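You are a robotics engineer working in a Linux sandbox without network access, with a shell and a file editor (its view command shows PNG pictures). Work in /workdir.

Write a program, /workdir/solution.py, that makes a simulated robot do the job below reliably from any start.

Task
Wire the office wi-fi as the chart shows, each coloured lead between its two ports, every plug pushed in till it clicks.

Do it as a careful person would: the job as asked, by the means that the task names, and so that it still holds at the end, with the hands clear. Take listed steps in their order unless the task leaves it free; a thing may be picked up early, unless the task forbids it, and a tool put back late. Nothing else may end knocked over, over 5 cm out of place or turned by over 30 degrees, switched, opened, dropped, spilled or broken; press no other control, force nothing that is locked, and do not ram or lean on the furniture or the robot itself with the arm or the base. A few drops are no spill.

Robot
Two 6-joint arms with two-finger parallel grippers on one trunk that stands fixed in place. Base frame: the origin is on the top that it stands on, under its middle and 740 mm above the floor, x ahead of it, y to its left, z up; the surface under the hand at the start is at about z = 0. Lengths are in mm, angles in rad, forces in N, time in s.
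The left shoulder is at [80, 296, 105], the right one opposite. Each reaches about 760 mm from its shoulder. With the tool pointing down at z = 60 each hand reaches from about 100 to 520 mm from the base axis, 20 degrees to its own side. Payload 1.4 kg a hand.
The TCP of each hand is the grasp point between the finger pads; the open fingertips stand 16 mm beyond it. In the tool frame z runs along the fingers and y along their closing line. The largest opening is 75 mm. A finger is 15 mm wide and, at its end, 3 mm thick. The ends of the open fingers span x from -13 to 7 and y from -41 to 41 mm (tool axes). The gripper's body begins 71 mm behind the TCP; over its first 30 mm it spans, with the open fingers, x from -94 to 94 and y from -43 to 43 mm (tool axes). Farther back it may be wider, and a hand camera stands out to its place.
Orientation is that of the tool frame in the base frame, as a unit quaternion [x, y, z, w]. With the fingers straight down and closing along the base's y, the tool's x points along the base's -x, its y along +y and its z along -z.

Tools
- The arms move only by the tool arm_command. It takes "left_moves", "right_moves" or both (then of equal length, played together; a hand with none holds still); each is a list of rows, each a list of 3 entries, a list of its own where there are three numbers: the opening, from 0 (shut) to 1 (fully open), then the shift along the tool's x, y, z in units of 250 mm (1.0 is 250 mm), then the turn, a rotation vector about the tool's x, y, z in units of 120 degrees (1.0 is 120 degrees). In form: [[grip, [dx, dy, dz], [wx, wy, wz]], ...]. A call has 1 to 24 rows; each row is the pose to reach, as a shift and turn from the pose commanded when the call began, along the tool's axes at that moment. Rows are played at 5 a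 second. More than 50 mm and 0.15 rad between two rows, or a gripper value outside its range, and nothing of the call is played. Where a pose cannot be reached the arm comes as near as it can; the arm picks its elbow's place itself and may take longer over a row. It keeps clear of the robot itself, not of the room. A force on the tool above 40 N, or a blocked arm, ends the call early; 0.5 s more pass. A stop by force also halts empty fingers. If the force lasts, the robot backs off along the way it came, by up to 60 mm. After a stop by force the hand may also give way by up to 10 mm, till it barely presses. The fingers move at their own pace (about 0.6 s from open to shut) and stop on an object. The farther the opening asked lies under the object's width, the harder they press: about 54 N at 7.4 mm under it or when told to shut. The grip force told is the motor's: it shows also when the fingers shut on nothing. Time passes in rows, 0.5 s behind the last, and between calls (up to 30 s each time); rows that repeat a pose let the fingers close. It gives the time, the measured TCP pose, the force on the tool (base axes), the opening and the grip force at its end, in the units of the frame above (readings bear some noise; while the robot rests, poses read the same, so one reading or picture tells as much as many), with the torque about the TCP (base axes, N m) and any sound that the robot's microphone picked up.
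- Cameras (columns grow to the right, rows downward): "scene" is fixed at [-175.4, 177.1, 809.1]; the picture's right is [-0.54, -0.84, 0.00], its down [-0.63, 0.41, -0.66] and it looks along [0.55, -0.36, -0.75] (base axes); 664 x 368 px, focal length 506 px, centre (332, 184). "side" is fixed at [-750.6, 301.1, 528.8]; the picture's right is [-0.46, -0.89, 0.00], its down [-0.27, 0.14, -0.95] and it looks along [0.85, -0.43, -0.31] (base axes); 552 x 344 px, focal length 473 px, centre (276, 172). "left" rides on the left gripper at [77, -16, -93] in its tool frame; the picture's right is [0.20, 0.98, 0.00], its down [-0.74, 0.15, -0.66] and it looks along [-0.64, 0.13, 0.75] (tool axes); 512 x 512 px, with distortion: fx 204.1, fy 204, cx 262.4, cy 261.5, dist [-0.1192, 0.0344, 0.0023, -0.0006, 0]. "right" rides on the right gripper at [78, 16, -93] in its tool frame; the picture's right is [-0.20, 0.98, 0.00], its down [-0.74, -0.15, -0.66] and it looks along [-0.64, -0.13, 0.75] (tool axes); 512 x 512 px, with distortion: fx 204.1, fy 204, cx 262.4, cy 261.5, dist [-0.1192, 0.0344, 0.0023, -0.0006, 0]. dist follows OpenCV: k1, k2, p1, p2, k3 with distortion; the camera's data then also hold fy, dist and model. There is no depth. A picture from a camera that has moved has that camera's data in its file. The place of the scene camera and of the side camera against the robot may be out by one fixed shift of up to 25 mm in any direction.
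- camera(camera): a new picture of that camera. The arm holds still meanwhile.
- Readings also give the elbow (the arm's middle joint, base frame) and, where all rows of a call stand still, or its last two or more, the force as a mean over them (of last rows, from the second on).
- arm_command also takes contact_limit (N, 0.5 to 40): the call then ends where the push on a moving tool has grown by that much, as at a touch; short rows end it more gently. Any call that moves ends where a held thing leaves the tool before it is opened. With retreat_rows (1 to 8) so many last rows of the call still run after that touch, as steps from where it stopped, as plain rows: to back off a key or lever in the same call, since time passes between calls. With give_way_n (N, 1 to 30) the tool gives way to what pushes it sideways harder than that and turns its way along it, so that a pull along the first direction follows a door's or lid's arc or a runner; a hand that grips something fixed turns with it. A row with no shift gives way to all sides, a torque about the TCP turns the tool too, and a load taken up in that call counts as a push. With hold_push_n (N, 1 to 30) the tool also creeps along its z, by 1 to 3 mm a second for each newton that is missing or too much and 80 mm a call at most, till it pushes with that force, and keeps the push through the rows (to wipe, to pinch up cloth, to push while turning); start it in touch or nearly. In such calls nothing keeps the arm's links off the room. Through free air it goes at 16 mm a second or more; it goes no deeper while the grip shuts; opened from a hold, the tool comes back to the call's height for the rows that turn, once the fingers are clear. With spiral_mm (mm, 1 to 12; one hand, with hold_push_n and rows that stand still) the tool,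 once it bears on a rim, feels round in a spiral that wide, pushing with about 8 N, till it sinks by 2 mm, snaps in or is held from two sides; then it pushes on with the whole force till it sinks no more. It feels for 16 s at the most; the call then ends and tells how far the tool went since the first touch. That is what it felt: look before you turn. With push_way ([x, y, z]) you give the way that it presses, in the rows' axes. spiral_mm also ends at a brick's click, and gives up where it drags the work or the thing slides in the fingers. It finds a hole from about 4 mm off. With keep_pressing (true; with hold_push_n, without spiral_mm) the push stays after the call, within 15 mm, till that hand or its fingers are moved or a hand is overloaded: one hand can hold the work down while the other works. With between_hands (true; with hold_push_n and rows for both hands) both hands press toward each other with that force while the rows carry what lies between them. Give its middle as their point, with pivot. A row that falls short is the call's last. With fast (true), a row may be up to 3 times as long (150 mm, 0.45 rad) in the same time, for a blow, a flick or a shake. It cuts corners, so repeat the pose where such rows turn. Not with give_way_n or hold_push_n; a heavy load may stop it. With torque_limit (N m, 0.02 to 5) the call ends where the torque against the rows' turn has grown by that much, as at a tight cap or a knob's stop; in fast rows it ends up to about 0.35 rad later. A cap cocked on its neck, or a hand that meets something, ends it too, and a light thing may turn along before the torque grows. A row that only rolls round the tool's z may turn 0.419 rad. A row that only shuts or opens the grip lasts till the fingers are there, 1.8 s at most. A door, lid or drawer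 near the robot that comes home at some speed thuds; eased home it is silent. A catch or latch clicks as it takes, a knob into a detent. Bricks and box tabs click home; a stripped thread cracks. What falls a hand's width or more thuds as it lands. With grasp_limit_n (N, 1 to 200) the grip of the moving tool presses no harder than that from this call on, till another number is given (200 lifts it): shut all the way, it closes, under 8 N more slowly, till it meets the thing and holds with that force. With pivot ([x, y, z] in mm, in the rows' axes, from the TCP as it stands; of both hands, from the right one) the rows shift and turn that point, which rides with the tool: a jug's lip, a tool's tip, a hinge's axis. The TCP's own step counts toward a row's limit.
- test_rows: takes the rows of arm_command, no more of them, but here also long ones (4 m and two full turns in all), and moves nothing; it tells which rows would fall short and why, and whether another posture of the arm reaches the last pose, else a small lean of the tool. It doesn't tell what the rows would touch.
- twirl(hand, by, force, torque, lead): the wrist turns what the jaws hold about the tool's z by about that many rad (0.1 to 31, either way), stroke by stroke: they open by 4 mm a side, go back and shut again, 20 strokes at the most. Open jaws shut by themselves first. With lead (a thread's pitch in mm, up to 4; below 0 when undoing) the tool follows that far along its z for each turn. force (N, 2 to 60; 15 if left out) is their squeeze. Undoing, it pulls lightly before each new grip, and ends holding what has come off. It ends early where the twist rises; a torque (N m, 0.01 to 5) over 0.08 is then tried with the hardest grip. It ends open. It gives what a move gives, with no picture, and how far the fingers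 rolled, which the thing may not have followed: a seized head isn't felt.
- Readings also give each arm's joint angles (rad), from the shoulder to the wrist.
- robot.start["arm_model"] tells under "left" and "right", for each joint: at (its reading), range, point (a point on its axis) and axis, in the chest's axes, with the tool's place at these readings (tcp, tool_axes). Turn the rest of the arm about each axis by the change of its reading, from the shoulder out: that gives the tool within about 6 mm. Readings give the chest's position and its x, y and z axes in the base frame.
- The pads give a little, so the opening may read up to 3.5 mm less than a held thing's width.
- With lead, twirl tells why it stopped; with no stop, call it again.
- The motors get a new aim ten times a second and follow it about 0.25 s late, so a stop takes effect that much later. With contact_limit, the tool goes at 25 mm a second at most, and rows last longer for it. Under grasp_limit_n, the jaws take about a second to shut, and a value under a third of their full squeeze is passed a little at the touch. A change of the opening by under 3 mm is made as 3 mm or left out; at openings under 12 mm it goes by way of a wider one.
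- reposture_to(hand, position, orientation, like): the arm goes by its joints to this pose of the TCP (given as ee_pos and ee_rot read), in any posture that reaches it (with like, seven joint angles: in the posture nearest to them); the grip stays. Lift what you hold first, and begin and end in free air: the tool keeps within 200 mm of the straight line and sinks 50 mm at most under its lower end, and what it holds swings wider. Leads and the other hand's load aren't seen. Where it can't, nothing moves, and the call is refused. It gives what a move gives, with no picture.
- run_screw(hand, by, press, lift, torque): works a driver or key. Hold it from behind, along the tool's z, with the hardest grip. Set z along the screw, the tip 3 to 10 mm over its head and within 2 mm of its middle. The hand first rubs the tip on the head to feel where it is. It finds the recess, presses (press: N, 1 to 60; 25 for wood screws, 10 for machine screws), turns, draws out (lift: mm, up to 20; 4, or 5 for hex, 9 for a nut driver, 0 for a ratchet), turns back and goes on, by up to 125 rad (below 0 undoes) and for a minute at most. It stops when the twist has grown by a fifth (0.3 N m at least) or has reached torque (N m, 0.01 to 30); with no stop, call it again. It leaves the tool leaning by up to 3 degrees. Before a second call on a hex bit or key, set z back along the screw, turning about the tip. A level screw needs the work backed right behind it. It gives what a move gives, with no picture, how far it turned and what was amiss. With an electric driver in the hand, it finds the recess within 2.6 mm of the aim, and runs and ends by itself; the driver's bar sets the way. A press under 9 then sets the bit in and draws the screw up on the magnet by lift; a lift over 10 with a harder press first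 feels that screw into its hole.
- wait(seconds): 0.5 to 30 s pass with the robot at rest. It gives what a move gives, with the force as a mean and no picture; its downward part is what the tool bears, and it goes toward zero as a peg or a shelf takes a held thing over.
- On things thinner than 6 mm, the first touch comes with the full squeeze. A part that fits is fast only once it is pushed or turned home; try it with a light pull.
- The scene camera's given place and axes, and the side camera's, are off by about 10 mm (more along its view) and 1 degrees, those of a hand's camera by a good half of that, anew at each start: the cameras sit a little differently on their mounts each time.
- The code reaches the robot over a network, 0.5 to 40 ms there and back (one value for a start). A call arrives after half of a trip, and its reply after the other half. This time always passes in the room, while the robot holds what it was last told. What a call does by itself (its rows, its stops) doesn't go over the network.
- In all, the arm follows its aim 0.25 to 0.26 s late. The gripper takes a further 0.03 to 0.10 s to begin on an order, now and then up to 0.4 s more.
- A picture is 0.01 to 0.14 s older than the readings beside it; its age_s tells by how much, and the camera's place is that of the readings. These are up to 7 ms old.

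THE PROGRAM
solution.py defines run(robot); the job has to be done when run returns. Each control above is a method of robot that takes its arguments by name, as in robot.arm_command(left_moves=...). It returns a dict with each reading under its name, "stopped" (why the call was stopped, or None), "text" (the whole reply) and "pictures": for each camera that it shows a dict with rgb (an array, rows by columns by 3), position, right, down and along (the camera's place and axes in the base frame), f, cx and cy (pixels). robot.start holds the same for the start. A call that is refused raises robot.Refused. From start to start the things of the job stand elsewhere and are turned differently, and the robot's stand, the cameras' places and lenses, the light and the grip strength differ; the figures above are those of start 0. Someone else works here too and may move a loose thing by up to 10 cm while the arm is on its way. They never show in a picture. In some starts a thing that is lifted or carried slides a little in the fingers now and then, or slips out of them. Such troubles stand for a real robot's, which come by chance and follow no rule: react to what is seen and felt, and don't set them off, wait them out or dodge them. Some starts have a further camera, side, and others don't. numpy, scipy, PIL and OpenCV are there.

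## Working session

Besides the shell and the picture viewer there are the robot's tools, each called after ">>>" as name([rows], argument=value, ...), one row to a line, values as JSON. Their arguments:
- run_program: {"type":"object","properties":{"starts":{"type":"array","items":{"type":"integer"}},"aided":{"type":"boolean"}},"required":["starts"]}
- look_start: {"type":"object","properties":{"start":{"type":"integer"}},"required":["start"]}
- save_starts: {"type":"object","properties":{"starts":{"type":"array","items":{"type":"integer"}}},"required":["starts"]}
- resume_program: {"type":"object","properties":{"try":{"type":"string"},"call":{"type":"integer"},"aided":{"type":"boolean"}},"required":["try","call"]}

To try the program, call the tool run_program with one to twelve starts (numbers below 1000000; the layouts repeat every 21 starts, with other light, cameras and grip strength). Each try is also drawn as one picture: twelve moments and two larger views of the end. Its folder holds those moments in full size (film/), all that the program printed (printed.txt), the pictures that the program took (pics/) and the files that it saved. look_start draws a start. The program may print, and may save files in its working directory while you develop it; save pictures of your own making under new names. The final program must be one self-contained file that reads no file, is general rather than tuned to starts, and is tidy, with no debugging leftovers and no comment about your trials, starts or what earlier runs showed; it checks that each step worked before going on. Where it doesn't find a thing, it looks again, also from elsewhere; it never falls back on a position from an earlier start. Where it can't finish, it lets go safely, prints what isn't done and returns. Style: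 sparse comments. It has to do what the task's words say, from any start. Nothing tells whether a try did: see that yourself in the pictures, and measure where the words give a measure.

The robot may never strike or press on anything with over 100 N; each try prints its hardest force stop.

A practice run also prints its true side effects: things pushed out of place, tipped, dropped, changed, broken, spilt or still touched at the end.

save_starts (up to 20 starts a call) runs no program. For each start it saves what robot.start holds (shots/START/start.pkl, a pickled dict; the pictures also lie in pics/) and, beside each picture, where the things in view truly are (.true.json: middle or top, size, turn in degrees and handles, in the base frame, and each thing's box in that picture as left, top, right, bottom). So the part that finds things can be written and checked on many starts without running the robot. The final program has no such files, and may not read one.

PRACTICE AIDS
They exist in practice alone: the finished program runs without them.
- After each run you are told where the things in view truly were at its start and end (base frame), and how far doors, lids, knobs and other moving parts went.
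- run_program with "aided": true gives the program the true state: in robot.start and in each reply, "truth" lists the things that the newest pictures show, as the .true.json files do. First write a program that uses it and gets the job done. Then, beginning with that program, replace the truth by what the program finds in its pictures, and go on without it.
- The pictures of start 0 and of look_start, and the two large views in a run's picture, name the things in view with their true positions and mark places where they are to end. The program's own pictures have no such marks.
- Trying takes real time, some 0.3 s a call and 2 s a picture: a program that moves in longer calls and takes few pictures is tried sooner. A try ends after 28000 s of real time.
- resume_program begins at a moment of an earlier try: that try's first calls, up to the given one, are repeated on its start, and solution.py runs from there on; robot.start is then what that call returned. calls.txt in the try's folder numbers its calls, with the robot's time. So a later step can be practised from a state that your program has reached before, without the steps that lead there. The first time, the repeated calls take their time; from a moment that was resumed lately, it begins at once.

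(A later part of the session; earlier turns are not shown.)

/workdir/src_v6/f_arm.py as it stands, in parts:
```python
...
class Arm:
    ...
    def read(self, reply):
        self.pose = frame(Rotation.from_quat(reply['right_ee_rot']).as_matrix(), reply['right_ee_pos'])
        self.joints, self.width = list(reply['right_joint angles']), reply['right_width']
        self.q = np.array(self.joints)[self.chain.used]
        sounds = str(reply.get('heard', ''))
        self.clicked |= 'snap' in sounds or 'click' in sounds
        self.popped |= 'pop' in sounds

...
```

View /workdir/runs/030_start132/pics/000_scene.png

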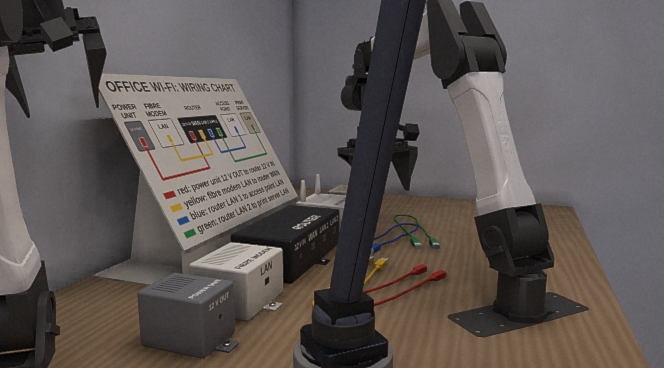

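```bash
cd /workdir; cat src/e_plug.py
```

```text
# ---------------------------------------------------------------- plugs

HALF_BODY = 13.0
BOOT_END = -25.0


def ring(x, r):
    a = np.arange(12) * np.pi / 6
    return np.c_[np.full(12, x), r * np.cos(a), r * np.sin(a)]


class Shape:
    """A plug in its own frame: the origin is the body's middle, x points to the tip, z is up when it is plugged in."""

    def __init__(self, barrel):
        self.barrel = barrel
        self.half_width, self.tip, bevel = (6.0, 23.0, 1.3) if barrel else (7.0, 26.0, 0.8)
        half = np.array([HALF_BODY, self.half_width, 6.0])
        self.body = np.vstack([cuboid(-1, 1, 1, 1) * (half - bevel * (1 - axis)) for axis in np.eye(3)])
        self.boot = np.vstack([ring(-HALF_BODY, 4.6), ring(BOOT_END, 2.7 if barrel else 3.0)])
        self.cord = np.vstack([ring(BOOT_END, 3.6), ring(BOOT_END - 14, 8.0)])
        self.nose = np.vstack([ring(HALF_BODY, 2.75), ring(self.tip, 2.75)]) if barrel else cuboid(HALF_BODY, self.tip, 5.85, 4)


SHAPES = {colour: Shape(colour == 'red') for colour in CHART}
TINT_RANGE = {'red': (0.0, 0.29), 'yellow': (0.08, 0.24), 'green': (-0.03, 0.14), 'blue': (-0.03, 0.2)}


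def excess(rgb, colour):
    r, g, b = np.moveaxis(rgb, -1, 0)
    if colour == 'red':
        return r - g - np.abs(g - b)
    if colour == 'yellow':
        return np.minimum(r, g) - b
    return g - np.maximum(r, b) if colour == 'green' else b - np.maximum(r, g)


def tint(view, colour):
    """How much of each pixel has a lead's colour, from 0 to 1."""
    if colour not in view.maps:
        rgb = cv2.GaussianBlur(view.rgb, (0, 0), 0.6)
        none, full = TINT_RANGE[colour]
        view.maps[colour] = np.clip((excess(rgb, colour) / (rgb.sum(2) + 20) - none) / (full - none), 0, 1)
    return view.maps[colour]


def foreign(view):
    """How unlike the desk's top each pixel is in hue, from 0 to 1."""
    if 'foreign' not in view.maps:
        rgb = cv2.GaussianBlur(view.rgb, (0, 0), 0.8)
        x, y = np.meshgrid(np.arange(-300, 380, 6), np.arange(-280, -10, 6))
        seen = np.stack([view.values(rgb[..., k], np.dstack([x, y, 0 * x])).ravel() for k in range(3)], 1)
        seen = seen[np.isfinite(seen[:, 0])]
        top = np.median(seen, axis=0) + 1e-3 if len(seen) else np.ones(3)
        total = rgb.sum(2, keepdims=True)
        distance = norm(rgb - total * top / top.sum(), axis=2) / (total[..., 0] + 30)
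        view.maps['foreign'] = np.clip((distance - 0.035) / 0.035, 0, 1).astype(np.float32)
    return view.maps['foreign']


def outline_bodies(colour, P):
    shape = SHAPES[colour]
    return [apply(P, part) for part in (shape.body, shape.boot, shape.nose)]


class Surround:
    """How surely something other than a plug itself lies on, or hangs over, each place of the desk round it."""
    RES, HALF, LEVEL = 1.25, 220, 3.0

    def __init__(self, views, colour, P):
        self.corner = P[:2, 3] - self.HALF
        self.x, self.y = np.meshgrid(*(self.corner[:, None] + np.arange(0, 2 * self.HALF, self.RES)))
        points = np.dstack([self.x, self.y, self.LEVEL + 0 * self.x])
        own = outline_bodies(colour, P) + [apply(P, np.vstack([ring(BOOT_END, 2), ring(BOOT_END - 8, 2)]))]
        masks = [grow(view.lens.fill(own, view.C), 3) for view in views]
        self.map = np.fmin.reduce([view.values(foreign(view), points, mask) for view, mask in zip(views, masks)]).astype(np.float32)
        if len(views) > 1:
            leads = [np.nan_to_num(view.values(np.max([tint(view, c) for c in CHART], 0), points, mask)) for view, mask in zip(views, masks)]
            lies = cv2.dilate(np.min(leads, 0), np.ones((3, 3)))
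            for z in range(9, 40, 6):
                layer = np.min([self.raised(np.maximum(lead - lies, 0), view.C[:3, 3], z) for view, lead in zip(views, leads)], 0)
                self.map = np.where(layer > 0.3, np.fmax(self.map, layer * (1 - z / 80)), self.map).astype(np.float32)
        self.soft = cv2.GaussianBlur(np.nan_to_num(self.map), (0, 0), 1.0 / self.RES)

    def raised(self, image, eye, z):
        """A map of the desk's level, redrawn as if what it shows were z high."""
        k = (eye[2] - self.LEVEL) / (eye[2] - z)
        warp = np.c_[k * np.eye(2), (1 - k) * (eye[:2] - self.corner) / self.RES]
        return cv2.warpAffine(image, warp, image.shape[::-1], flags=cv2.INTER_LINEAR | cv2.WARP_INVERSE_MAP)

    def at(self, image, points):
        return sample(image, (points[..., :2] - self.corner) / self.RES)

    def crowding(self, points):
        values = self.at(self.soft, points)
        return 1.3 * max(values.max() - 0.15, 0) + 2 * values.mean()


def follow_cord(views, colour, P):
    """Places to pinch the cord behind a lying plug, in its frame and by their station, as far as it shows on the desk."""
    at, places, gaps, turns = lying(P) @ shift(BOOT_END, 0, 3 - LYING_Z), {}, 0, np.arange(-30, 31, 3)
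    for k, station in enumerate(np.arange(BOOT_END - 8, -190, -8)):
        points = np.array([apply(at @ heading((0, 0, 0), turn), [(-d, 0, 0) for d in (4, 7, 10, 13, 16)]) for turn in turns])
        seen = np.fmin.reduce([view.values(tint(view, colour), points) for view in views])
        scores = cv2.GaussianBlur(np.nan_to_num(seen, nan=0.3).mean(1, keepdims=True), (1, 5), 0)[:, 0] - np.abs(turns) / 200
        gaps = 0 if scores.max() > 0.35 else gaps + 1
        if gaps > 2:
            break
        at = at @ heading((0, 0, 0), 0 if gaps else turns[scores.argmax()]) @ shift(-8, 0, 0)
        if not gaps and k % 2:
            places[station] = inv(lying(P)) @ at
    return places


def lies_across(views, upper, lower):
    """Whether one lead shows over another: it has that one's colour on both sides."""
    x, y = np.meshgrid(np.arange(-420, 420.0), np.arange(-340, 0.0))
    steps = [np.round(d * np.array([np.cos(a), np.sin(a)])).astype(int) for d in (4.5, 7) for a in np.arange(12) * np.pi / 12]
    area = 0
    for view in views:
        top, under = (np.nan_to_num(view.values(tint(view, colour), np.dstack([x, y, 4 + 0 * x]))) for colour in (upper, lower))
        flanked = np.max([np.minimum(np.roll(under, step, (0, 1)), np.roll(under, -step, (0, 1))) for step in steps], 0)
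        area += (np.minimum(top, flanked) - under > 0.4).sum()
    note('across', area)  #D
    return area > 20 * len(views)


def round_about(centre, radii, angles, z):
    r, a = np.meshgrid(radii, np.radians(angles))
    return np.dstack([centre[0] + r * np.cos(a), centre[1] + r * np.sin(a), z + 0 * r])


def find_foot(views, guess, radius):
    """The middle of a round foot, from the part of its rim that faces each camera."""
    def contrast(centre):
        total = 0
        for view, image in zip(views, images):
            facing = np.degrees(np.arctan2(*(view.C[:2, 3] - centre)[::-1]))
            rim = round_about(centre, radius + np.array([-5, -2, 2, 5]), facing + np.arange(-72, 73, 4), 0)
            total += np.nansum(view.values(image, rim) @ [1, 1, -1, -1])
        return total

    images = [foreign(view) * (1 - np.max([tint(view, colour) for colour in CHART], 0)) for view in views]
    return max((guess[:2] + d for d in product(range(-24, 25, 2), repeat=2)), key=contrast)


def lies_against(views, colour, foot, radius):
    """Whether a lead shows at the side of a round foot, at the same place in all the pictures."""
    side = np.vstack([round_about(foot, radius + np.arange(0, 6), np.arange(-100, 121, 2), z) for z in range(2, 40, 3)])
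    seen = np.array([view.values(tint(view, colour), side) for view in views])
    note('  against', colour, len(views), (np.nan_to_num(np.fmin.reduce(seen)) > 0.5).sum(0), (np.nan_to_num(seen.min(0)) > 0.5).sum(0))  #D
    return (np.nan_to_num(seen.min(0)) > 0.5).sum() > 2


def lying_cord(views, colour, P):
    """Places to pinch a lead where a pair of pictures shows it on the desk, in the frame of P and by their station."""
    x, y = np.meshgrid(*(P[:2, 3, None] + np.arange(-200, 200)))
    maps = [np.nan_to_num(view.values(tint(view, colour), np.dstack([x, y, 3 + 0 * x]))) for view in reversed(views)]
    seen = np.max([np.minimum(a, b) for a, b in zip(maps[::2], maps[1::2])], 0)
    u, v = np.meshgrid(np.arange(-12, 13), np.arange(-12, 13))
    yaws, ridges = np.arange(0, 180, 10), []
    for a in np.radians(yaws):
        near, across = np.abs(u * np.cos(a) + v * np.sin(a)) < 10, np.abs(v * np.cos(a) - u * np.sin(a))
        on, beside = near & (across < 1.2), near & (np.abs(across - 7) < 1.5)
        ridges.append(cv2.filter2D(seen.astype(np.float32), -1, on / on.sum() - beside / beside.sum()))
    score, places = np.max(ridges, 0), {}
    while score.max() > 0.5:
        k = np.unravel_index(score.argmax(), score.shape)
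        place = inv(P) @ heading((x[k], y[k], 3), yaws[np.argmax([ridge[k] for ridge in ridges])])
        places[-norm(place[:2, 3])] = place
        score[np.hypot(x - x[k], y - y[k]) < 14] = 0
    return places


class Patch:
    """The part of a picture round a plug, to be compared with drawings of that plug."""

    def __init__(self, view, colour, pose, border=10):
        self.view, self.colour, self.shape = view, colour, SHAPES[colour]
        lens = view.lens
        uv = lens.project(apply(pose, np.vstack([self.shape.body, self.shape.boot])), view.C)
        self.corner = np.maximum(uv.min(0).astype(int) - border, 0)
        x1, y1 = np.minimum(uv.max(0).astype(int) + border + 2, [lens.w, lens.h])
        self.usable = lens.inside(uv).mean() > 0.7 and min(x1 - self.corner[0], y1 - self.corner[1]) > 6
        if not self.usable:
            return
        region = np.s_[self.corner[1]:y1, self.corner[0]:x1]
        self.seen, self.clear = tint(view, colour)[region], 1.0 - grow(view.hidden[region], 1)
        for other in CHART:
            if other != colour:
                self.clear = self.clear * np.where(grow(tint(view, other)[region] > 0.6, 1), 0.15, 1)
        drawn = self.draw(pose)
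        self.usable = (drawn * self.clear).sum() > 0.3 * drawn.sum() > 6

    def paint(self, pose, parts):
        canvas = np.zeros(np.array(self.seen.shape) * 4, np.uint8)
        for points, value in parts:
            polygon = (self.view.lens.outline(apply(pose, points), self.view.C) - self.corner + 0.5) * 4 - 0.5
            cv2.fillPoly(canvas, [np.round(np.clip(polygon, -3000, 3000) * 16).astype(np.int32)], value, shift=4)
        return cv2.resize(canvas, self.seen.shape[::-1], interpolation=cv2.INTER_AREA).astype(np.float32) / 255

    def draw(self, pose, blur=1.0):
        parts = [(self.shape.body, 255), (self.shape.boot, 255)]
        if (inv(pose) @ self.view.C)[0, 3] > HALF_BODY:
            parts.append((self.shape.nose, 0))
        return cv2.GaussianBlur(self.paint(pose, parts), (0, 0), blur)

    def weights(self, pose, drawn, band):
        return grow(drawn > 0.5, band) * self.clear * ((self.paint(pose, [(self.shape.cord, 255)]) < 0.5) | (drawn > 0.9))

    def mismatch(self, pose):
        """The share of the plug's area that is wrong, in it or close round it."""
        drawn = self.draw(pose)
        w = self.weights(pose, drawn, max(2, round(np.sqrt(drawn.sum()) / 8)))
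        error = np.maximum(np.abs(self.seen - drawn) - 0.2, 0) / 0.8
        return (w * error * np.where(self.seen > drawn, 0.7, 1)).sum() / max((w * drawn).sum(), 1)

    def doubt(self, pose):
        """The mismatch, and more where no cord leaves the boot or no bare nose stands before the body."""
        view, own = self.view, tint(self.view, self.colour)
        body = view.lens.fill([apply(pose, self.shape.body)], view.C)
        back, across = np.meshgrid(np.arange(2, 18, 2.0), np.linspace(-1, 1, 11))
        tail = apply(pose, np.dstack([BOOT_END - back, across * (1.5 + 0.45 * back), -0.15 * back]))
        cord = np.minimum(1.5 * np.fmax.reduce(view.values(own, tail, body)), 1)
        tip = apply(pose, [(self.shape.tip - x, y, 1.5) for x in (2, 4, 6) for y in (-1.5, 0, 1.5)])
        nose = view.values(foreign(view), tip, body) * (1 - view.values(own, tip, body))
        return self.mismatch(pose) + 0.1 * (1 - np.nan_to_num(cord, nan=0.5).mean()) + 0.06 * (1 - np.nan_to_num(nose, nan=0.5).mean())


def fit_plug(patches, pose, expected, spread, blurs=(2.5, 2.5, 1.6, 1.6, 1.0, 1.0, 1.0)):
    """Refines a plug's pose; `expected` gives the pose that is likely (within `spread`) for a pose."""
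    steps = (0.4, 0.4, 0.4, 0.04, 0.03, 0.03)
    for blur in blurs:
        H = np.diag(spread ** -2.0)
        g = H @ log6(inv(expected(pose)) @ pose)
        for patch in patches:
            extra = np.sqrt(blur * blur - 0.99)
            seen = cv2.GaussianBlur(patch.seen * patch.clear, (0, 0), extra) / (cv2.GaussianBlur(patch.clear, (0, 0), extra) + 1e-3)
            drawn = patch.draw(pose, blur)
            J = np.stack([(patch.draw(pose @ se3(d), blur) - patch.draw(pose @ se3(-d), blur)).ravel() / (2 * d.sum())
                          for d in np.diag(steps)], -1)
            r = (drawn - seen).ravel()
            w = patch.weights(pose, drawn, round(2 * blur)).ravel() / (0.2 ** 2 + r * r)
            H, g = H + J.T @ (J * w[:, None]) / 2, g + J.T @ (w * r) / 2
        step = -np.linalg.solve(H, g)
        pose = pose @ se3(step * min(1.3, 4 / max(norm(step[:3]), 15 * norm(step[3:]), 1e-6)))
    return pose


LYING_SPREAD = np.array([30, 30, 1.2, 0.03, 0.06, 1.0])
LYING_Z = 6.1


def lying(pose):
    """The nearest pose flat on the desk."""
    return heading((*pose[:2, 3], LYING_Z), yaw_of(pose))


def find_plugs(view, colour):
    """The loose plugs of a colour that a picture shows on the desk: (doubt, pose), best first."""
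    reach = min(2.6 * view.C[2, 3] + 60, 330)
    x, y = np.meshgrid(view.C[0, 3] + np.arange(-reach, reach, 1.25), np.arange(min(view.C[1, 3] - reach, -50), 70, 1.25))
    flat = sample(np.clip(2 * tint(view, colour) - 0.5, 0, 1) * (1 - view.hidden), view.lens.project(np.dstack([x, y, 7 + 0 * x]), view.C))
    disc = cv2.getStructuringElement(cv2.MORPH_ELLIPSE, (11, 11)).astype(np.float32)
    solid = cv2.filter2D(flat, -1, disc / disc.sum())
    solid = (solid > 0.72) * (solid + 0.5 * cv2.GaussianBlur(flat, (0, 0), 7)) * (np.hypot(x - view.C[0, 3], y - view.C[1, 3]) < reach)
    found = []
    for _ in range(5):
        k = np.unravel_index(solid.argmax(), solid.shape)
        if solid[k] <= 0:
            break
        solid[np.hypot(x - x[k], y - y[k]) < 9] = 0
        starts = [heading((x[k], y[k], LYING_Z), yaw) @ shift(along, 0, 0) for yaw in range(0, 360, 20) for along in (-4, 4)]
        wide = Patch(view, colour, starts[0], round(32 * view.lens.f[0] / norm(starts[0][:3, 3] - view.C[:3, 3])))
        if not wide.usable:
            continue
        starts.sort(key=wide.mismatch)
        fits = []
        for pose in (starts[0], next(s for s in starts if abs(wrap(yaw_of(s) - yaw_of(starts[0]))) > 130)):
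            patch = Patch(view, colour, pose, 14)
            if patch.usable:
                pose = fit_plug([patch], pose, lying, LYING_SPREAD * [1, 1, 0.3, 0.3, 0.3, 1], (3.5, 2.5, 2.5, 1.6, 1.6))
                pose = fit_plug([patch], pose, lying, LYING_SPREAD, (1.0, 1.0, 1.0))
                fits.append((patch.doubt(pose), pose))
        doubt, pose = min(fits, key=first, default=(1, None))
        if doubt < 0.24 and all(norm(pose[:2, 3] - other[:2, 3]) > 10 for _, other in found):
            found.append((doubt, pose))
            local = apply(inv(pose), np.dstack([x, y, 6 + 0 * x]))
            solid[(np.abs(local[..., 0] + 4) < 24) & (np.abs(local[..., 1]) < 9)] = 0
    return sorted(found, key=first)[:2]


def rim(points, eye, spacing=1.6):
    """Points along the outline of a convex body as seen from the eye, and the outline's direction there."""
    ahead = points.mean(0) - eye
    right = np.cross(ahead, np.eye(3)[np.abs(ahead).argmin()])
    c = (points - eye) @ np.array([right, np.cross(ahead, right), ahead]).T
    corners = points[cv2.convexHull((c[:, :2] / c[:, 2:]).astype(np.float32), returnPoints=False)[:, 0]]
    at, along = [np.zeros((0, 3))], [np.zeros((0, 3))]
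    for a, b in zip(corners, np.roll(corners, -1, 0)):
        n = int(norm(b - a) / spacing)
        if n > 2:
            at.append(a + (b - a) * np.linspace(0, 1, n + 1)[1:-1, None])
            along.append(np.tile((b - a) / norm(b - a), (n - 1, 1)))
    return np.vstack(at), np.vstack(along)


def plug_edges(view, colour, pose, reach):
    """Points on a plug's outline, the pixels where its colour ends near them, the inward normals and weights."""
    lens, C, shape, eye = view.lens, view.C, SHAPES[colour], (inv(pose) @ view.C)[:3, 3]
    covered = grow(view.hidden | np.any([tint(view, other) > 0.6 for other in CHART if other != colour], 0), 1)
    parts = []
    for part, others in ((shape.body, [shape.boot, shape.cord] + [shape.nose] * int(eye[0] > HALF_BODY)), (shape.boot, [shape.body])):
        points, along = rim(part, eye)
        at = lens.project(apply(pose, points), C)
        d = lens.project(apply(pose, points + 0.1 * along), C) - at
        normals = np.c_[-d[:, 1], d[:, 0]] / norm(d, axis=1)[:, None]
        normals *= np.sign(((lens.project(apply(pose, part.mean(0)), C) - at) * normals).sum(1))[:, None]
        blind = covered | lens.fill([apply(pose, p) for p in others], C)
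        free = lens.inside(at, 6) & (sample(blind, at - 2 * normals) == 0) & (sample(blind, at) == 0)
        parts.append((points[free], at[free], normals[free]))
    points, at, normals = map(np.vstack, zip(*parts))
    image = cv2.GaussianBlur(excess(view.rgb, colour), (0, 0), 0.7)
    offset, rise = find_edges(image, at, normals, reach)
    at = at + offset[:, None] * normals
    alone = sample(image, at - 2.5 * normals) < 0.4 * sample(image, at + 2.5 * normals)
    return points, at, normals, np.clip(rise / 12, 0, 1) ** 2 * alone * (np.abs(offset) < reach - 0.3)


def trace_plug(views, colour, pose):
    """Fits a lying plug to its edges. Each picture may be shifted a little, and all edges blurred in or out."""
    n = 7 + 2 * len(views)
    prior, extra = np.r_[30, 30, 2.0, 0.04, 0.2, 1.0, 0.3, [0.7] * (n - 7)] ** -2.0, np.zeros(n - 6)
    for reach in (3, 2, 2):
        edges = [plug_edges(view, colour, pose, reach) for view in views]
        for _ in range(3):
            H, g = np.diag(prior), prior * np.r_[log6(inv(lying(pose)) @ pose), extra]
            for k, (view, (points, at, normals, weight)) in enumerate(zip(views, edges)):
                J = np.zeros((len(points), n))
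                r, J[:, :6] = jacobian(lambda v: ((view.lens.project(apply(pose @ se3(v), points), view.C) - at) * normals).sum(1), 6)
                J[:, 6], J[:, 7 + 2 * k:9 + 2 * k] = 1, normals
                r = r + J[:, 6:] @ extra
                w = weight / (0.35 ** 2 + r * r) / 2
                H, g = H + J.T @ (J * w[:, None]), g + J.T @ (w * r)
            step = -np.linalg.solve(H, g)
            pose, extra = pose @ se3(step[:6]), extra + step[6:]
    return pose


def refit(views, colour, pose):
    """A lying plug's pose from several pictures, and its doubt in each of them; nan where it can't be seen."""
    patches = [Patch(view, colour, pose, 12) for view in views]
    usable = [patch for patch in patches if patch.usable]
    if usable:
        pose = fit_plug(usable, pose, lying, LYING_SPREAD * [1, 1, len(usable), 1, len(usable), 1])
    doubts = np.array([patch.doubt(pose) if patch.usable else np.nan for patch in patches])
    sharp = [view for view, doubt in zip(views, doubts) if doubt < 0.5]
    return trace_plug(sharp, colour, pose) if sharp else pose, doubts


def confirm_plugs(views, colour, sightings):
    """Those of the sighted plugs that the pictures agree on, best first."""
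    tried, fits = [], []
    for P in sightings:
        if all(norm(P[:2, 3] - Q[:2, 3]) > 5 or abs(wrap(yaw_of(P) - yaw_of(Q))) > 25 for Q in tried):
            tried.append(P)
            pose, doubts = refit(views, colour, P)
            doubts = np.nan_to_num(doubts, nan=0.3)
            fits.append(((doubts.min() + doubts.mean()) / 2, pose))
    plugs = []
    for doubt, P in sorted(fits, key=first):
        note('  confirm', round(float(doubt), 2), P[:3, 3], Rotation.from_matrix(P[:3, :3]).as_euler('ZYX', degrees=True))  #D
        if doubt < 0.28 and all(norm(P[:2, 3] - Q[:2, 3]) > 10 for Q in plugs):
            plugs.append(P)
    return plugs[:2]


def held_slip(view, colour, P):
    """How a plug has slid and swung between the pads, from its front, heel and ridge; in its own frame."""
    rgb, half, (none, full) = cv2.GaussianBlur(view.rgb, (0, 0), 0.8), SHAPES[colour].half_width, TINT_RANGE[colour]
    hue = np.maximum(excess(rgb, colour) / (rgb.sum(2) + 30) - 0.5 * max(none, 0), 0) / full
    light = np.log(rgb.max(2) + 10)
    rise, pitch = np.meshgrid(np.arange(-6, 6.1, 0.25), np.arange(-24, 24.1))
    cos, sin = np.cos(np.radians(pitch))[..., None], np.sin(np.radians(pitch))[..., None]

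    def line(image, x, across, z):
        points = np.stack(np.broadcast_arrays(x * cos + z * sin, across, z * cos - x * sin + rise[..., None]), -1)
        uv = view.lens.project(apply(P, points), view.C)
        return sample(image, uv.reshape(len(rise), -1, 2)).reshape(uv.shape[:-1]).mean(-1)

    def border(x, across, z):
        inner = np.min([line(hue, x, across, z - np.sign(z) * d) for d in (0.9, 2.2, 3.5)], 0)
        return np.maximum(inner - line(hue, x, across, z + np.sign(z) * 0.9), 0) / (inner + 0.15)

    middle, end = np.linspace(-3, 3, 5), HALF_BODY - 0.4
    front = border(end, middle, 6)
    heel = np.maximum(*(border(-end, side * (half - np.array([1.2, 1.8, 2.4])), -6) for side in (-1, 1)))
    ridge = np.tanh(2.5 * np.maximum(line(light, 0.4 - end, middle, 5.4) - line(light, 0.4 - end, middle, 7.2), 0))
    eye = (inv(P) @ view.C)[:3, 3]
    top_shows = np.clip((eye[0] * sin[..., 0] + (eye[2] - rise) * cos[..., 0] - 14) / 15, 0, 1)
    edges = front + heel + 0.7 * ridge * top_shows
    k = np.unravel_index((edges - (rise / 12) ** 2 - (pitch / np.where(pitch > 0, 30, 46)) ** 2).argmax(), rise.shape)
    size = (rise[k] + 0.3) ** 2 + (pitch[k] / 2.2) ** 2
    trust = (edges[k] > 1.0) * size / (size + 1)
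    note('  slip', rise[k], pitch[k], 'edges', round(float(edges[k]), 2))  #D
    return heading((0, 0, trust * (rise[k] + 0.3)), 0, trust * pitch[k])


# A plug that is home stands out by no more than this; beyond the wider gap it no longer counts as latched.
HOME_GAP, WIDEST_GAP = 2, 4


def standing_out(view, colour, S):
    """How far a plug stands out, or askew, from its seat: inf if the port is empty, None if the picture doesn't tell."""
    patch = Patch(view, colour, S @ shift(-5, 0, 0), 22)
    if not patch.usable:
        return None
    mismatch, out = min((patch.mismatch(S @ shift(-out, y, z)), out) for out in range(-1, 13) for y in (-1, 0, 1) for z in (-1.5, 0))
    note('  standing out', colour, out, round(float(mismatch), 2))  #D
    if mismatch > 0.4:
        return np.inf
    return max(out, HOME_GAP + 1) if mismatch > 0.105 else out
```

```bash
cd /workdir; cat src/f_arm.py; cat src/x_resume.py src/x_set.py src/z_dev.py; cat tools/build.sh
```

```text
# ---------------------------------------------------------------- the arm

FULL_OPENING, VIEWING_OPENING = 75.0, 60.0
FULL_SQUEEZE, SLOW_SQUEEZE, LIGHT_SQUEEZE = 200, 7, 2


def pose_of(v):
    """The tool's pose for (x, y, z, yaw, lean, tilt); tilt rolls it about the level line that it leans along."""
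    return heading(v[:3], v[3], 0, v[5]) @ heading((0, 0, 0), 0, 180.0 - v[4])


def numbers_of(T):
    closing = T[:3, 1]
    lean = np.degrees(np.arctan2(-T[2, 0], -T[2, 2]))
    return np.r_[T[:3, 3], np.degrees(np.arctan2(-closing[0], closing[1])), lean, np.degrees(np.arcsin(closing[2]))]


class Setback(Exception):
    """A step that didn't work out."""


class Arm:
    """Plays paths on the right arm, and keeps track of its command and of the play in its joints."""

    def __init__(self, robot):
        self.robot, self.chain, self.lens = robot, Chain(robot.start), Lens(robot.start['pictures']['right'])
        self.slack, self.opening = np.zeros(6), FULL_OPENING
        self.clicked = self.popped = False
        self.read(robot.start)
        self.aim = self.pose

    def read(self, reply):
        self.pose = frame(Rotation.from_quat(reply['right_ee_rot']).as_matrix(), reply['right_ee_pos'])
        self.joints, self.width = list(reply['right_joint angles']), reply['right_width']
        self.q = np.array(self.joints)[self.chain.used]
        sounds = str(reply.get('heard', ''))
        self.clicked |= 'snap' in sounds or 'click' in sounds
        self.popped |= 'pop' in sounds

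    def encoded(self, path, openings):
        steps = [log6(inv(self.aim) @ T) for T in path]
        return [[width / FULL_OPENING, (d[:3] / 250).tolist(), (d[3:] / np.radians(120)).tolist()] for width, d in zip(openings, steps)]

    def short_rows(self, path, opening):
        """The numbers of those rows of a path that the robot would cut short; nothing moves."""
        try:
            text = self.robot.test_rows(right_moves=self.encoded(path, [opening] * len(path)))['text']
        except self.robot.Refused:
            return []
        found = re.search(r'fall short: rows? ([\d, ]+)', text)
        return [int(k) for k in re.findall(r'\d+', found[1])] if found else []

    def play(self, path, opening=None, since=0, **settings):
        """Moves through poses as the arm reads them, with the new opening from that row on; true if it got to the end."""
        openings = [self.opening if opening is None or k < since else opening for k in range(len(path))]
        for begin in range(0, len(path), 24):
            part = path[begin:begin + 24]
            try:
                reply = self.robot.arm_command(right_moves=self.encoded(part, openings[begin:]), **settings)
            except self.robot.Refused as refusal:
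                raise Setback(f'a move was refused: {refusal}') from refusal
            before = self.q
            self.read(reply)
            arrived = not reply['stopped'] and 'out of reach' not in reply['text']
            earlier = self.chain.ik(part[-3], self.q) if arrived and len(part) > 3 else None
            for q in [self.q] if earlier is None else [earlier, self.q]:
                self.slack = np.clip(self.slack + (q - before) / (2 * PLAY + 0.001), -1, 1)
                before = q
            self.aim, self.opening = part[-1], openings[begin + len(part) - 1 if arrived else begin]
            if not arrived:
                self.aim = self.pose
                self.regain()
                return False
        return True

    def regain(self):
        """Stops, and the robot's guard of its own body, change the command; this sets it to where the arm stands."""
        pose = self.pose
        with suppress(self.robot.Refused):
            self.read(self.robot.reposture_to(hand='right', position=pose[:3, 3].tolist(), like=self.joints,
                                              orientation=Rotation.from_matrix(pose[:3, :3]).as_quat().tolist()))
            self.aim = pose
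        if self.aim is not pose:  #D
            note('REFUSED regain')  #D

    def rows(self, poses, step=40.0):
        """A path through these poses in steps that the arm takes."""
        path = [self.aim]
        for T in poses:
            start, d = path[-1], log6(inv(path[-1]) @ T)
            n = int(np.ceil(max(norm(d[:3]) / step, norm(d[3:]) / 0.14, 1e-3)))
            path += [start @ se3(d * k / n) for k in range(1, n + 1)]
        return path[1:]

    def joint_line(self, a, b, step):
        marks = [self.chain.fk(a + (b - a) * u) for u in np.linspace(0, 1, 6)]
        steps = [log6(inv(A) @ B) for A, B in zip(marks, marks[1:])]
        n = int(np.ceil(5 * max(max(norm(d[:3]) / step, norm(d[3:]) / 0.135) for d in steps) - 0.01))
        return [a + (b - a) * k / n for k in range(1, n + 1)]

    def aimed_joints(self):
        q = self.chain.ik(self.aim, self.q)
        return self.q if q is None else q

    def picture(self):
        return View(self.lens, self.robot.camera(camera='right')['pictures']['right'], self.q, self.slack, self.width)


# Where the arm looks for the row of boxes: x, y, z, yaw and lean in the base frame.
SURVEY = [(445, -346, 150, 45, 35), (325, -311, 160, 20, 15), (304, -191, 130, 70, 35), (212, -184, 160, 45, 10), (184, -71, 140, 40, 35)]


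def survey(arm):
    """Looks along the desk until the row of boxes is found; the calibration, or None."""
    def go(v):
        T = tool_pose(v[:3], *v[3:])
        q = arm.chain.ik(T, arm.chain.seed(T))
        if q is not None:
            arm.play(arm.rows(map(arm.chain.fk, arm.joint_line(arm.aimed_joints(), q, 40)), 48))

    go((330, -300, 170, 10, 20))
    arm.regain()
    for change in ((0, 0, 0, 0, 0), (-25, -25, 0, 10, 5), (10, 10, 25, -12, 0)):
        views, mounts = [], []
        for v in SURVEY:
            go(np.add(v, change))
            views.append(arm.picture())
            mounts.append(inv(arm.pose) @ views[-1].read)
        nominal = mounts[0] @ se3(np.mean([log6(inv(mounts[0]) @ M) for M in mounts], 0))
        calibration = Calibration(arm.chain, arm.lens, nominal)
        if calibration.acquire(views):
            return calibration
        go((270, -240, 190, 40, 15))
    return None


# ---------------------------------------------------------------- moving over the desk

# Balls (x, y, z, radius) round the gripper's body, the wrist and the camera, in the tool frame.
HAND_BALLS = np.array([(x, y, -86, 17) for x in (-78, -42, -6) for y in (-28, 0, 28)]
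                      + [(-44, 0, -125, 40), (-44, 0, -170, 40), (25, 10, -112, 18), (55, 14, -112, 18), (77, 16, -93, 19)], float)
FINGER_POINTS = np.array([(x, y, 16.5 - up) for up in np.arange(0, 79, 6.0) for thick in [min(3.2 + 0.323 * up, 25)]
                          for x, y in [(x, thick) for x in np.linspace(-7 - 0.93 * up, 6 + up / 40, 2 + int(up / 7))]
                          + [(-7 - 0.93 * up, y) for y in np.arange(0, thick, 7)]])
# Upright cylinders (x, y, radius, top) in the base frame: the mast's foot and the arm's own.
POSTS = np.array([(0, 0, 50, 42), (0, 0, 40, 70), (0, 0, 27, 100), (-10, 0, 24, 140), (-30, 0, 28, 200), (60, -300, 64, 160)], float)
ANTENNAS, CHART_STAND = (140, 40, 0, 260, 100, 165), (-330, 110, 0, 330, 400, 340)
JOINT_GIVE = 1 / np.array([80, 80, 80, 10, 10, 10])
CENTRED = np.zeros(6)
HOVER, LEAVING = shift(0, 0, 32), shift(-8, 0, 30)


class Hand:
    """Moves the hand in the desk frame, clear of what stands there."""

    def __init__(self, arm, calibration):
        self.arm, self.chain, self.calibration = arm, arm.chain, calibration
        self.blocks = [(x - half, 0, 0, x + half, depth, BOX_HEIGHT) for x, half, depth in BOXES] + [ANTENNAS, CHART_STAND]
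        self.load, self.residue = np.zeros((0, 3)), np.zeros(3)

    @property
    def pose(self):
        return shift(*self.residue) @ self.calibration.correction(self.arm.q, self.arm.slack) @ self.arm.pose

    @property
    def base(self):
        return se3(self.calibration.theta) @ self.calibration.base

    def azimuth(self, p):
        d = np.asarray(p)[..., :2] - apply(self.base, self.chain.points[0])[:2]
        return np.degrees(np.arctan2(d[..., 1], d[..., 0]))

    def place(self, q):
        return shift(*self.residue) @ self.calibration.correction(q, CENTRED) @ self.chain.fk(q)

    def solve(self, T, margin=0.05):
        """The joint angles that bring the tool to T, or None."""
        q = self.chain.seed(inv(self.base) @ T)
        for allowance in (0.15, 0.0):
            q = self.chain.ik(self.chain.fk(q) @ inv(self.place(q)) @ T, q)
            if q is None or self.chain.margin(q) < margin - allowance:
                return None
        return q

    def needed(self, T):
        q = self.solve(T, -0.02)
        if q is None:
            raise Setback('a pose is out of reach')
        return q

    def eased(self, T):
        """T, leaning further if the arm would be stretched too far."""
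        return next((E for E in (T @ heading((0, 0, 0), 0, -lean) for lean in (0, 3, 6, 9)) if self.solve(E, 0.04) is not None), T)

    def post_clearance(self, T):
        P = apply(inv(self.base) @ T, HAND_BALLS[:, :3])[:, None]
        out = np.stack([norm(P[..., :2] - POSTS[:, :2], axis=2) - POSTS[:, 2], P[..., 2] - POSTS[:, 3]])
        own = norm(apply(inv(self.base), T[:3, 3])[:2] - POSTS[-1, :2]) - 2 * POSTS[-1, 2]
        return min(own, (norm(np.maximum(out, 0), axis=0) + np.minimum(out.max(0), 0) - HAND_BALLS[:, 3:]).min())

    def clearance(self, T, opening):
        fingers = np.vstack([FINGER_POINTS * [1, side, 1] + [0, side * opening / 2, 0] for side in (-1, 1)] + [self.load])
        P = apply(T, np.vstack([HAND_BALLS[:, :3], fingers]))
        radius, blocks = np.r_[HAND_BALLS[:, 3], np.zeros(len(fingers))], np.array(self.blocks, float)
        out = np.maximum(blocks[:, :3] - P[:, None], P[:, None] - blocks[:, 3:])
        gaps = (norm(np.maximum(out, 0), axis=2) + np.minimum(out.max(2), 0)).min(1) - radius
        return min(gaps.min(), (P[:, 2] - radius)[radius > 0].min(), self.post_clearance(T))

    def fits(self, T, opening, room, margin=0.05):
        return self.clearance(T, opening) >= room and self.solve(T, margin) is not None

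    def raised(self, q, height):
        T = self.place(q)
        if T[2, 3] > height - 2:
            return q
        up = self.solve(shift(0, 0, height - T[2, 3]) @ T, min(0.02, self.chain.margin(q) - 0.01))
        if up is not None:
            return up
        M, points, axes = self.chain.links(q)
        return q + np.eye(6)[1] * (height - T[2, 3]) / np.cross(axes[1], M[:3, 3] - points[1])[2]

    def routes(self, start, goal, floor, step):
        middle = (self.place(start)[:3, 3] + self.place(goal)[:3, 3]) / 2
        for height in floor + np.array([0, 25, 55, 95]):
            a, b = self.raised(start, height), self.raised(goal, height)
            via = self.solve(tool_pose((np.clip(middle[0], -170, 170), -100, height + 5), 80, 25))
            for knots in [[a, b]] + [[a, via, b]] * (via is not None):
                across = [q for u, v in zip(knots, knots[1:]) for q in self.arm.joint_line(u, v, step)]
                if all(self.place(q)[2, 3] > floor - 12 for q in across):
                    yield self.arm.joint_line(start, a, 20) + across + self.arm.joint_line(b, goal, 20)

    def permitted(self, path, ends, opening):
        """Whether the robot's guard of its own body lets a path pass; a setback if it bars the poses at its end."""
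        if min(self.post_clearance(self.place(q)) for q in path + ends) > 45:
            return True
        joints = path[::1 + len(path) // 18] + ends
        short = self.arm.short_rows([self.chain.fk(q) for q in joints], opening)
        if short and short[-1] > len(joints) - len(ends):
            raise Setback("the hand would meet the robot's body")
        return not short

    def way(self, poses, opening, floor):
        """A free path in the joints to the first of these poses, at least `floor` high; the others must be permitted too."""
        start, ends = self.arm.aimed_joints(), list(map(self.needed, poses))
        width = min(opening, self.arm.width)

        def room(q):
            return self.clearance(self.place(q), width)

        if room(ends[0]) < 0:
            raise Setback('no room for the hand')
        wanted, tried = min(12, room(start), room(ends[0])) - 2, []
        for path in self.routes(start, ends[0], floor, 25 if self.arm.opening == 0 else 40):
            spare = min(map(room, path), default=wanted) - wanted
            if spare > -6 and self.permitted(path, ends, opening):
                tried.append((spare, path or ends[:1]))
                if spare >= 0:
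                    break
        if not tried:
            raise Setback('no free way')
        return max(tried, key=first)[1]

    def gets_to(self, T, opening):
        """Whether there is a way to the place over T, and down to it with some play."""
        try:
            self.way([HOVER @ T] + [shift(x, y, -2) @ T for x, y in product((-3, 3), repeat=2)], opening, 55)
            return True
        except Setback as setback:  #D
            note('  barred', numbers_of(T), setback)  #D
            return False  #D
        except Setback:
            return False

    def travel(self, T, opening=None, floor=70):
        """Goes to T; the fingers close at the start or open at the end."""
        arm = self.arm
        path = arm.rows(map(self.chain.fk, self.way([T], opening or arm.width, floor)), 48)
        note('  travel', numbers_of(T))  #D
        self.residue = np.zeros(3)
        opens = opening is not None and opening > arm.width + 2
        if not (arm.play(path + path[-1:], opening, len(path) - 1) if opens else arm.play(path, opening)):
            raise Setback('the arm was stopped on its way')
        if norm(arm.pose[:3, 3] - arm.aim[:3, 3]) > 5.5:
            note('  OFF', log6(inv(self.arm.aim) @ self.arm.pose))  #D
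            arm.regain()
            arm.play(arm.rows(path[-1:]))

    def move(self, *poses, step=12.0, opening=None):
        """Goes through the poses in straight lines."""
        if not self.arm.play(self.arm.rows([self.chain.fk(self.needed(T)) for T in poses], step), opening):
            raise Setback('the arm was stopped')

    def reach(self, T, *before):
        """Goes to T and makes up for what the joints' friction holds back; how far off it stays."""
        self.move(*before, T, step=8)
        extra = np.zeros(3)
        for _ in range(2):
            miss = self.pose[:3, 3] - T[:3, 3]
            if not 1.3 < norm(miss) < 7:
                break
            extra = np.clip(extra - miss, -4, 4)
            self.move(shift(*extra) @ T)
        return norm(self.pose[:3, 3] - T[:3, 3])

    def grip(self, opening, squeeze=FULL_SQUEEZE):
        self.arm.play([self.arm.aim] * 2, opening, grasp_limit_n=squeeze)

    def pushing(self, T, point, force):
        """The command that keeps the tool at T while it pushes with this force at that point."""
        q = self.needed(T)
        M, points, axes = self.chain.links(q)
        back = M @ inv(T)
        torque = np.cross(axes, apply(back, point) - points) @ (back[:3, :3] @ force) / 1000
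        theta = self.calibration.theta
        return self.chain.fk(q + torque * (JOINT_GIVE + theta[SAG]) + theta[SLACK] * np.tanh(torque / 0.2))

    def look(self, bodies):
        view = self.arm.picture()
        self.calibration.add(view, bodies)
        self.residue = self.residue + 0.8 * (view.tool[:3, 3] - self.pose[:3, 3])
        return view
def guarded(job):
    try:
        for port in PORTS:
            colour = next(c for c in CHART if port in CHART[c])
            if port not in MISSING:
                job.seats[port] = seat(port, 45 if port == 'power unit 12 V OUT' else 0)
                job.set_seated(port, colour)
        job.arm.popped = POPPED
        job.make_sure()
        job.work()
        job.attempt(job.park)
    except Exception:
        import traceback
        note('CRASH', traceback.format_exc())
        raise
    finally:
        save(job)
def guarded(job):
    try:
        for port in PORTS:
            colour = next(c for c in CHART if port in CHART[c])
            job.seats[port] = seat(port, 45 if port == 'power unit 12 V OUT' else 0)
            job.set_seated(port, colour, port in ('power unit 12 V OUT', 'router 12 V IN', 'print server LAN'))
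        job.make_sure()
        job.attempt(job.draw_off, 'red', job.hand.base[:2, 3])
        job.attempt(job.park)
    finally:
        save(job)
import pickle, time, os
np.set_printoptions(suppress=True, precision=2, linewidth=250)
LOG, KEPT, NOTES = [], [], open('notes.txt', 'w')
def note(*a):
    print(f'[{len(LOG)}]', *a, file=NOTES, flush=True)
def keep(view, job):
    d = {k: v for k, v in vars(view).items() if k not in ('lens', 'grey', 'maps', 'hand', 'hidden', 'rgb')}
    d['png'] = cv2.imencode('.png', view.rgb.astype(np.uint8))[1]; d['call'] = len(LOG)
    if job:
        d['hidden'] = np.packbits(view.hidden); d['held'] = job.held and (job.held.colour, job.held.G); d['mount'] = job.hand.calibration.mount; d['seated'] = dict(job.seated)
        d['base'] = job.hand.base; d['truth'] = LOG[-1][2].get('truth')
        note('    view', len(KEPT), 'marks', len(view.points), 'tool', numbers_of(view.tool), 'res', job.hand.residue)
    KEPT.append(d)
def save(job):
    cal = job.hand.calibration
    pickle.dump((LOG, cal.__dict__ | {'views': None, 'chain': cal.chain.__dict__, 'lens': None, 'decals': None}, KEPT, None), open('log.pkl', 'wb'))
    note('cpu', time.process_time())
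class Spy:
    def __init__(s, robot):
        s.robot, s.start, s.Refused = robot, robot.start, robot.Refused
    def __getattr__(s, name):
        def call(**kw):
            r = getattr(s.robot, name)(**kw)
            if name == 'test_rows':
                note('        test', len(kw['right_moves']), r['text'][:130])
                return r
            LOG.append((name, kw, {k: r[k] for k in r if k != 'pictures'}))
            if name != 'camera':
                extra = [l[:150] for l in r['text'].split('\n') if l and not l.startswith(('left_', 'right_', 'chest', 'clock', 'right joints', 'left joints', 'stops so far'))]
                note('       ', name[:3], len(kw.get('right_moves', [])), 't', r.get('clock'), 'w', r.get('right_width'), *extra)
            return r
        return call
def guarded(job):
    try:
        job.work()
        job.attempt(job.park)
    except Exception:
        import traceback
        note('CRASH', traceback.format_exc())
        raise
    finally:
        save(job)
#!/bin/bash
# usage: build.sh [extra files...]  -> solution.py from src/[a-v]_*.py + extras
cd /workdir/src; cat [a-v]_*.py "$@" > ../solution.py; python -m py_compile ../solution.py && echo built $(wc -l < ../solution.py)
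```

```bash
cd /workdir/tools; cat > side.py <<'E'
import glob,re
num=lambda s:[float(v) for v in re.findall(r'-?\d+\.?\d*(?:e-?\d+)?',s)]
for d in sorted(glob.glob('/workdir/runs/0[123]*')):
    if int(d.split('/')[-1][:3])<15: continue
    try: L=open(d+'/notes.txt').read().split('\n')
    except: continue
    out=[];col=None;hit=False
    for l in L:
        if 'STEP' in l: col=l.split()[-1]; out.append('|'+col[0])
        elif 'gripped' in l:
            n=num(l.split('asked')[1]); out.append('%d/%d/%d:%.1f'%(n[0],n[4],n[5],n[-1]))
            if col!='red' and -17<n[0]<6 and (9<n[-1]<11.9 or 13.7<n[-1]): hit=True; out[-1]='*'+out[-1]
        elif 'SEATED' in l: out.append('OK')
    if hit:
        i=next(k for k,o in enumerate(out) if o[0]=='*'); print(d.split('/')[-1],'L%d'%(int(d.split('start')[1])%21),' '.join(out[i-1:i+9])[:150])
E
python side.py
```

```text
015_start37 L16 |y *-11/33/0:11.2 |y *0/0/0:17.0 |y *0/0/0:16.3 |y *0/0/0:17.0 |y *0/0/0:16.7
017_start42 L0 |y *-10/29/0:16.5 |y *-11/33/0:17.0 |y *0/0/0:17.0 |y *-11/33/10:10.8 |y *3/-15/0:15.9
017_start50 L8 |y *-11/33/0:10.8 |y *-11/33/0:11.2 |y *-11/33/0:11.2 |y *-11/33/0:10.8 |y -11/33/0:13.0
030_start138 L12 |y *-10/33/0:16.5 |y -11/33/0:12.8 OK |y 0/0/0:13.1 |y 0/0/0:13.1 |y
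031_start164 L17 |b *-12/38/0:10.8 *-12/38/28:10.8 |b *-11/33/0:11.0 |b *-12/38/0:11.1 *-12/38/28:11.2 |b 15/-15/0:11.1
031_start174 L6 |g *0/0/0:10.8 |g *-11/33/0:10.8 |g *-11/33/0:11.0 |g *-11/33/0:11.0 |g *-11/33/0:11.0
031_start185 L17 |b *0/0/0:11.0 |b *0/0/0:11.0 |b *-10/29/0:11.0 |b *0/0/0:16.6 |b *0/0/0:16.6
```

```bash
cd /workdir; for r in 026_start111 030_start132; do echo == $r; awk '/STEP green/{n++} n==2' runs/$r/notes.txt | grep -E "refit|gripped|slip|captured|SETBACK|heard|stopped|pressed|view|tip" | cut -c1-170 | awk '/tip/{k++; if(k%3) next} {print}' | head -34; done; cat tools/vw.py | head -30
```

```text
== 026_start111
[132]     view 39 marks 2 tool [ 273.24 -228.51   74.17   89.3    -0.09    0.12] res [-0.04  0.35 -0.24]
[134]     view 40 marks 2 tool [ 265.26 -202.08   73.26   45.27   19.32   -0.2 ] res [-0.33  0.33 -0.19]
[136]     view 41 marks 0 tool [ 261.38 -228.02   52.72  -79.23   37.69    0.22] res [ 0.36  0.28 -0.14]
[136]   refit [ 262.82 -240.19    6.62] [-87.05   5.73   1.83] doubt [0.06 0.04 0.05]
[139]   gripped [-12.59  -0.    11.75   0.    38.28  -0.  ] asked [-12.67  -1.5   11.99   8.    38.     0.  ] width 13.0
[140]     view 42 marks 0 tool [ 260.18 -228.8    19.41  -78.98   32.59    0.94] res [ 0.18  0.43 -0.2 ]
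[144]     view 43 marks 2 tool [330.77 -45.89  47.75  89.89  38.39   0.03] res [ 0.15 -0.25 -0.16]
[144]   slip 0.5 -4.0 edges 1.76
[146]       tip [ 0.4  -6.08 -0.85] ang [ 0.02  0.4  -0.01] trim [0.38 0.26 2.08]
[149]     view 44 marks 2 tool [329.99 -43.24  50.17  90.07  34.71   0.02] res [-0.06 -0.27 -0.33]
[149]   slip -0.25 0.0 edges 1.81
[150]       tip [ 0.23  1.66 -1.78] ang [-0.57  0.68  0.76] trim [0.48 1.12 2.3 ]
[152]   captured green print server LAN try 3
[153]         arm 13 t 265.9 w 12.7 heard: snap
[153]       tip [-0.34 13.5   0.45] ang [ 0.33 -0.62  0.43] trim [ 0.35 -0.15  0.58]
[153]   pressed 24 (0, 0)
[154]     view 45 marks 2 tool [329.29 -24.67  50.1   90.38  35.66   0.41] res [ 0.17 -0.22 -0.46]
[159]     view 46 marks 6 tool [ 66.56 -48.43  75.8   83.59   0.53   0.14] res [-0.21  0.41  0.14]
[161]     view 47 marks 5 tool [150.22 -36.29  75.34  83.35  20.17   0.07] res [ 0.27 -0.13  0.03]
[163]     view 48 marks 2 tool [110.64 -43.58  52.12 158.54  32.75  -0.1 ] res [ 0.61  0.55 -0.39]
[163]   refit [ 99.29 -38.83   6.6 ] [175.35  -1.32  -2.48] doubt [0.03 0.03 0.06]
[167]   gripped [-12.05  -0.    12.38  -0.    33.04  -0.  ] asked [-11.26   4.65  12.43 -16.    33.     0.  ] width 13.0
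[168]     view 49 marks 2 tool [110.64 -43.99  18.65 159.27  32.98  -0.03] res [ 0.83  0.32 -0.4 ]
[171]     view 50 marks 5 tool [197.9  -43.86  50.85  90.09  33.53   0.15] res [-0.27  0.15  0.34]
[171]   slip 0.5 0.0 edges 1.57
[172]   captured blue access point LAN try 0
[173]         arm 13 t 298.9 w 12.7 heard: snap
[173]       tip [-0.79 12.44  0.78] ang [ 0.35 -1.2   0.52] trim [ 0.9  -1.33 -0.21]
[173]   pressed 24 (0, 0)
[174]     view 51 marks 3 tool [199.32 -26.25  50.29  90.34  34.33   0.5 ] res [ 0.36 -0.09  0.03]
[179]     view 52 marks 5 tool [ 60.28 -66.8   72.67  82.41   0.07   0.35] res [-0.18  0.29 -0.03]
[181]     view 53 marks 3 tool [183.01 -65.09  75.98  64.14   9.74  -0.34] res [ 0.16 -0.16 -0.05]
[183]     view 54 marks 4 tool [128.83 -79.95  50.69 151.82  32.74   0.02] res [0.52 0.08 0.02]
[183]   refit [117.14 -75.48   5.8 ] [168.51  -1.82  -3.62] doubt [0.02 0.04 0.06]
== 030_start132
[130]     view 30 marks 2 tool [ 277.04 -225.08   75.87   89.53    0.01   -0.16] res [-0.09  0.46  0.28]
[132]     view 31 marks 7 tool [ 149.65 -147.17   73.96   90.47   19.52    0.01] res [ 0.03 -0.02  0.11]
[134]     view 32 marks 7 tool [ 220.96 -134.3    75.79   90.68   10.44    0.08] res [-0.08  0.22  0.12]
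[137]     view 33 marks 0 tool [ 259.79 -224.84   52.75  -79.89   37.86    0.14] res [ 0.49 -0.03  0.07]
[137]   refit [ 261.02 -238.9     6.96] [-87.88   4.57   2.48] doubt [ nan 0.03 0.05]
[140]   gripped [-12.71   0.    10.48   0.    38.24   0.  ] asked [-12.67  -1.5   11.99   8.    38.     0.  ] width 13.0
[144]     view 34 marks 2 tool [330.46 -46.    47.09  89.89  38.41   0.1 ] res [-0.13 -0.19 -0.15]
[144]   slip 0.5 0.0 edges 1.54
[145]   captured green print server LAN try 0
[146]       tip [0.16 5.66 0.19] ang [-0.07  0.31  0.3 ] trim [0.81 0.5  1.46]
[146]   pressed 24 (0, 0)
[147]   pressed 26 (0, 3.5)
[148]   pressed 26 (0, -3.5)
[149]         arm 13 t 263.1 w 12.7 heard: snap
[149]       tip [ 0.12 10.57  0.79] ang [ 2.67 -0.01  0.53] trim [0.81 0.5  1.46]
[149]   pressed 27 (3, 0)
[154]     view 35 marks 8 tool [ 69.26 -46.7   75.    83.57   0.19   0.22] res [0.33 0.32 0.06]
[156]     view 36 marks 5 tool [141.85 -44.27  73.58  83.91  31.65  -0.11] res [-0.01 -0.04  0.38]
[158]     view 37 marks 2 tool [111.95 -45.23  51.76 159.45  32.54  -0.2 ] res [ 0.25  0.17 -0.17]
[158]   refit [ 98.83 -39.1    6.7 ] [176.82  -0.79   1.03] doubt [0.04 0.04 0.04]
[162]   gripped [-11.98   0.    11.86  -0.    32.9   -0.  ] asked [-11.26   4.65  12.43 -16.    33.     0.  ] width 13.0
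[165]     view 38 marks 5 tool [198.19 -43.67  50.3   90.33  33.34   0.08] res [-0.19  0.19  0.12]
[165]   slip 0.5 -3.0 edges 1.7
[166]   captured blue access point LAN try 0
[167]         arm 13 t 295.4 w 13.0 heard: snap
[167]       tip [-0.54 12.05  1.06] ang [ 0.28 -1.11  0.53] trim [ 0.52 -1.15 -0.32]
[167]   pressed 24 (0, 0)
[172]     view 39 marks 5 tool [ 65.65 -64.81  72.95  82.18   0.11   0.19] res [-0.05  0.28  0.11]
[174]     view 40 marks 3 tool [186.41 -64.77  75.29  64.34   9.86  -0.24] res [0.23 0.44 0.07]
[176]     view 41 marks 4 tool [128.8  -80.52  49.68 151.22  32.73   0.23] res [ 0.96 -0.25 -0.1 ]
[176]   refit [117.76 -75.38   6.13] [168.64  -1.08  -3.54] doubt [0.04 0.04 0.05]
[179]   gripped [-12.14   0.    12.33  -0.    32.87   0.  ] asked [-11.26   2.65  12.43 -16.    33.     0.  ] width 13.0
[182]     view 42 marks 5 tool [ 25.6  -44.59  49.76  90.16  32.84  -0.09] res [0.08 0.06 0.01]
[182]   slip 0.25 -2.0 edges 1.86
from lib import *
# vw.py RUN i,j,k [crop]
LOG,cal,V=loadrun(sys.argv[1]); ids=[int(a) for a in sys.argv[2].split(',')]
ims=[]
for i in ids:
    im=bright(V[i])
    if len(sys.argv)>3:
        y0,y1,x0,x1,k=map(float,sys.argv[3].split(',')); im=cv2.resize(im[int(y0):int(y1),int(x0):int(x1)],None,fx=k,fy=k,interpolation=cv2.INTER_CUBIC)
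    cv2.putText(im,str(i),(5,18),0,0.6,(255,255,255),2); ims.append(im)
n=min(len(ids),max(1,1560//ims[0].shape[1]))
while len(ims)%n: ims.append(ims[0]*0)
cv2.imwrite('/workdir/view/a.png',np.vstack([np.hstack(ims[k:k+n]) for k in range(0,len(ims),n)]))
```

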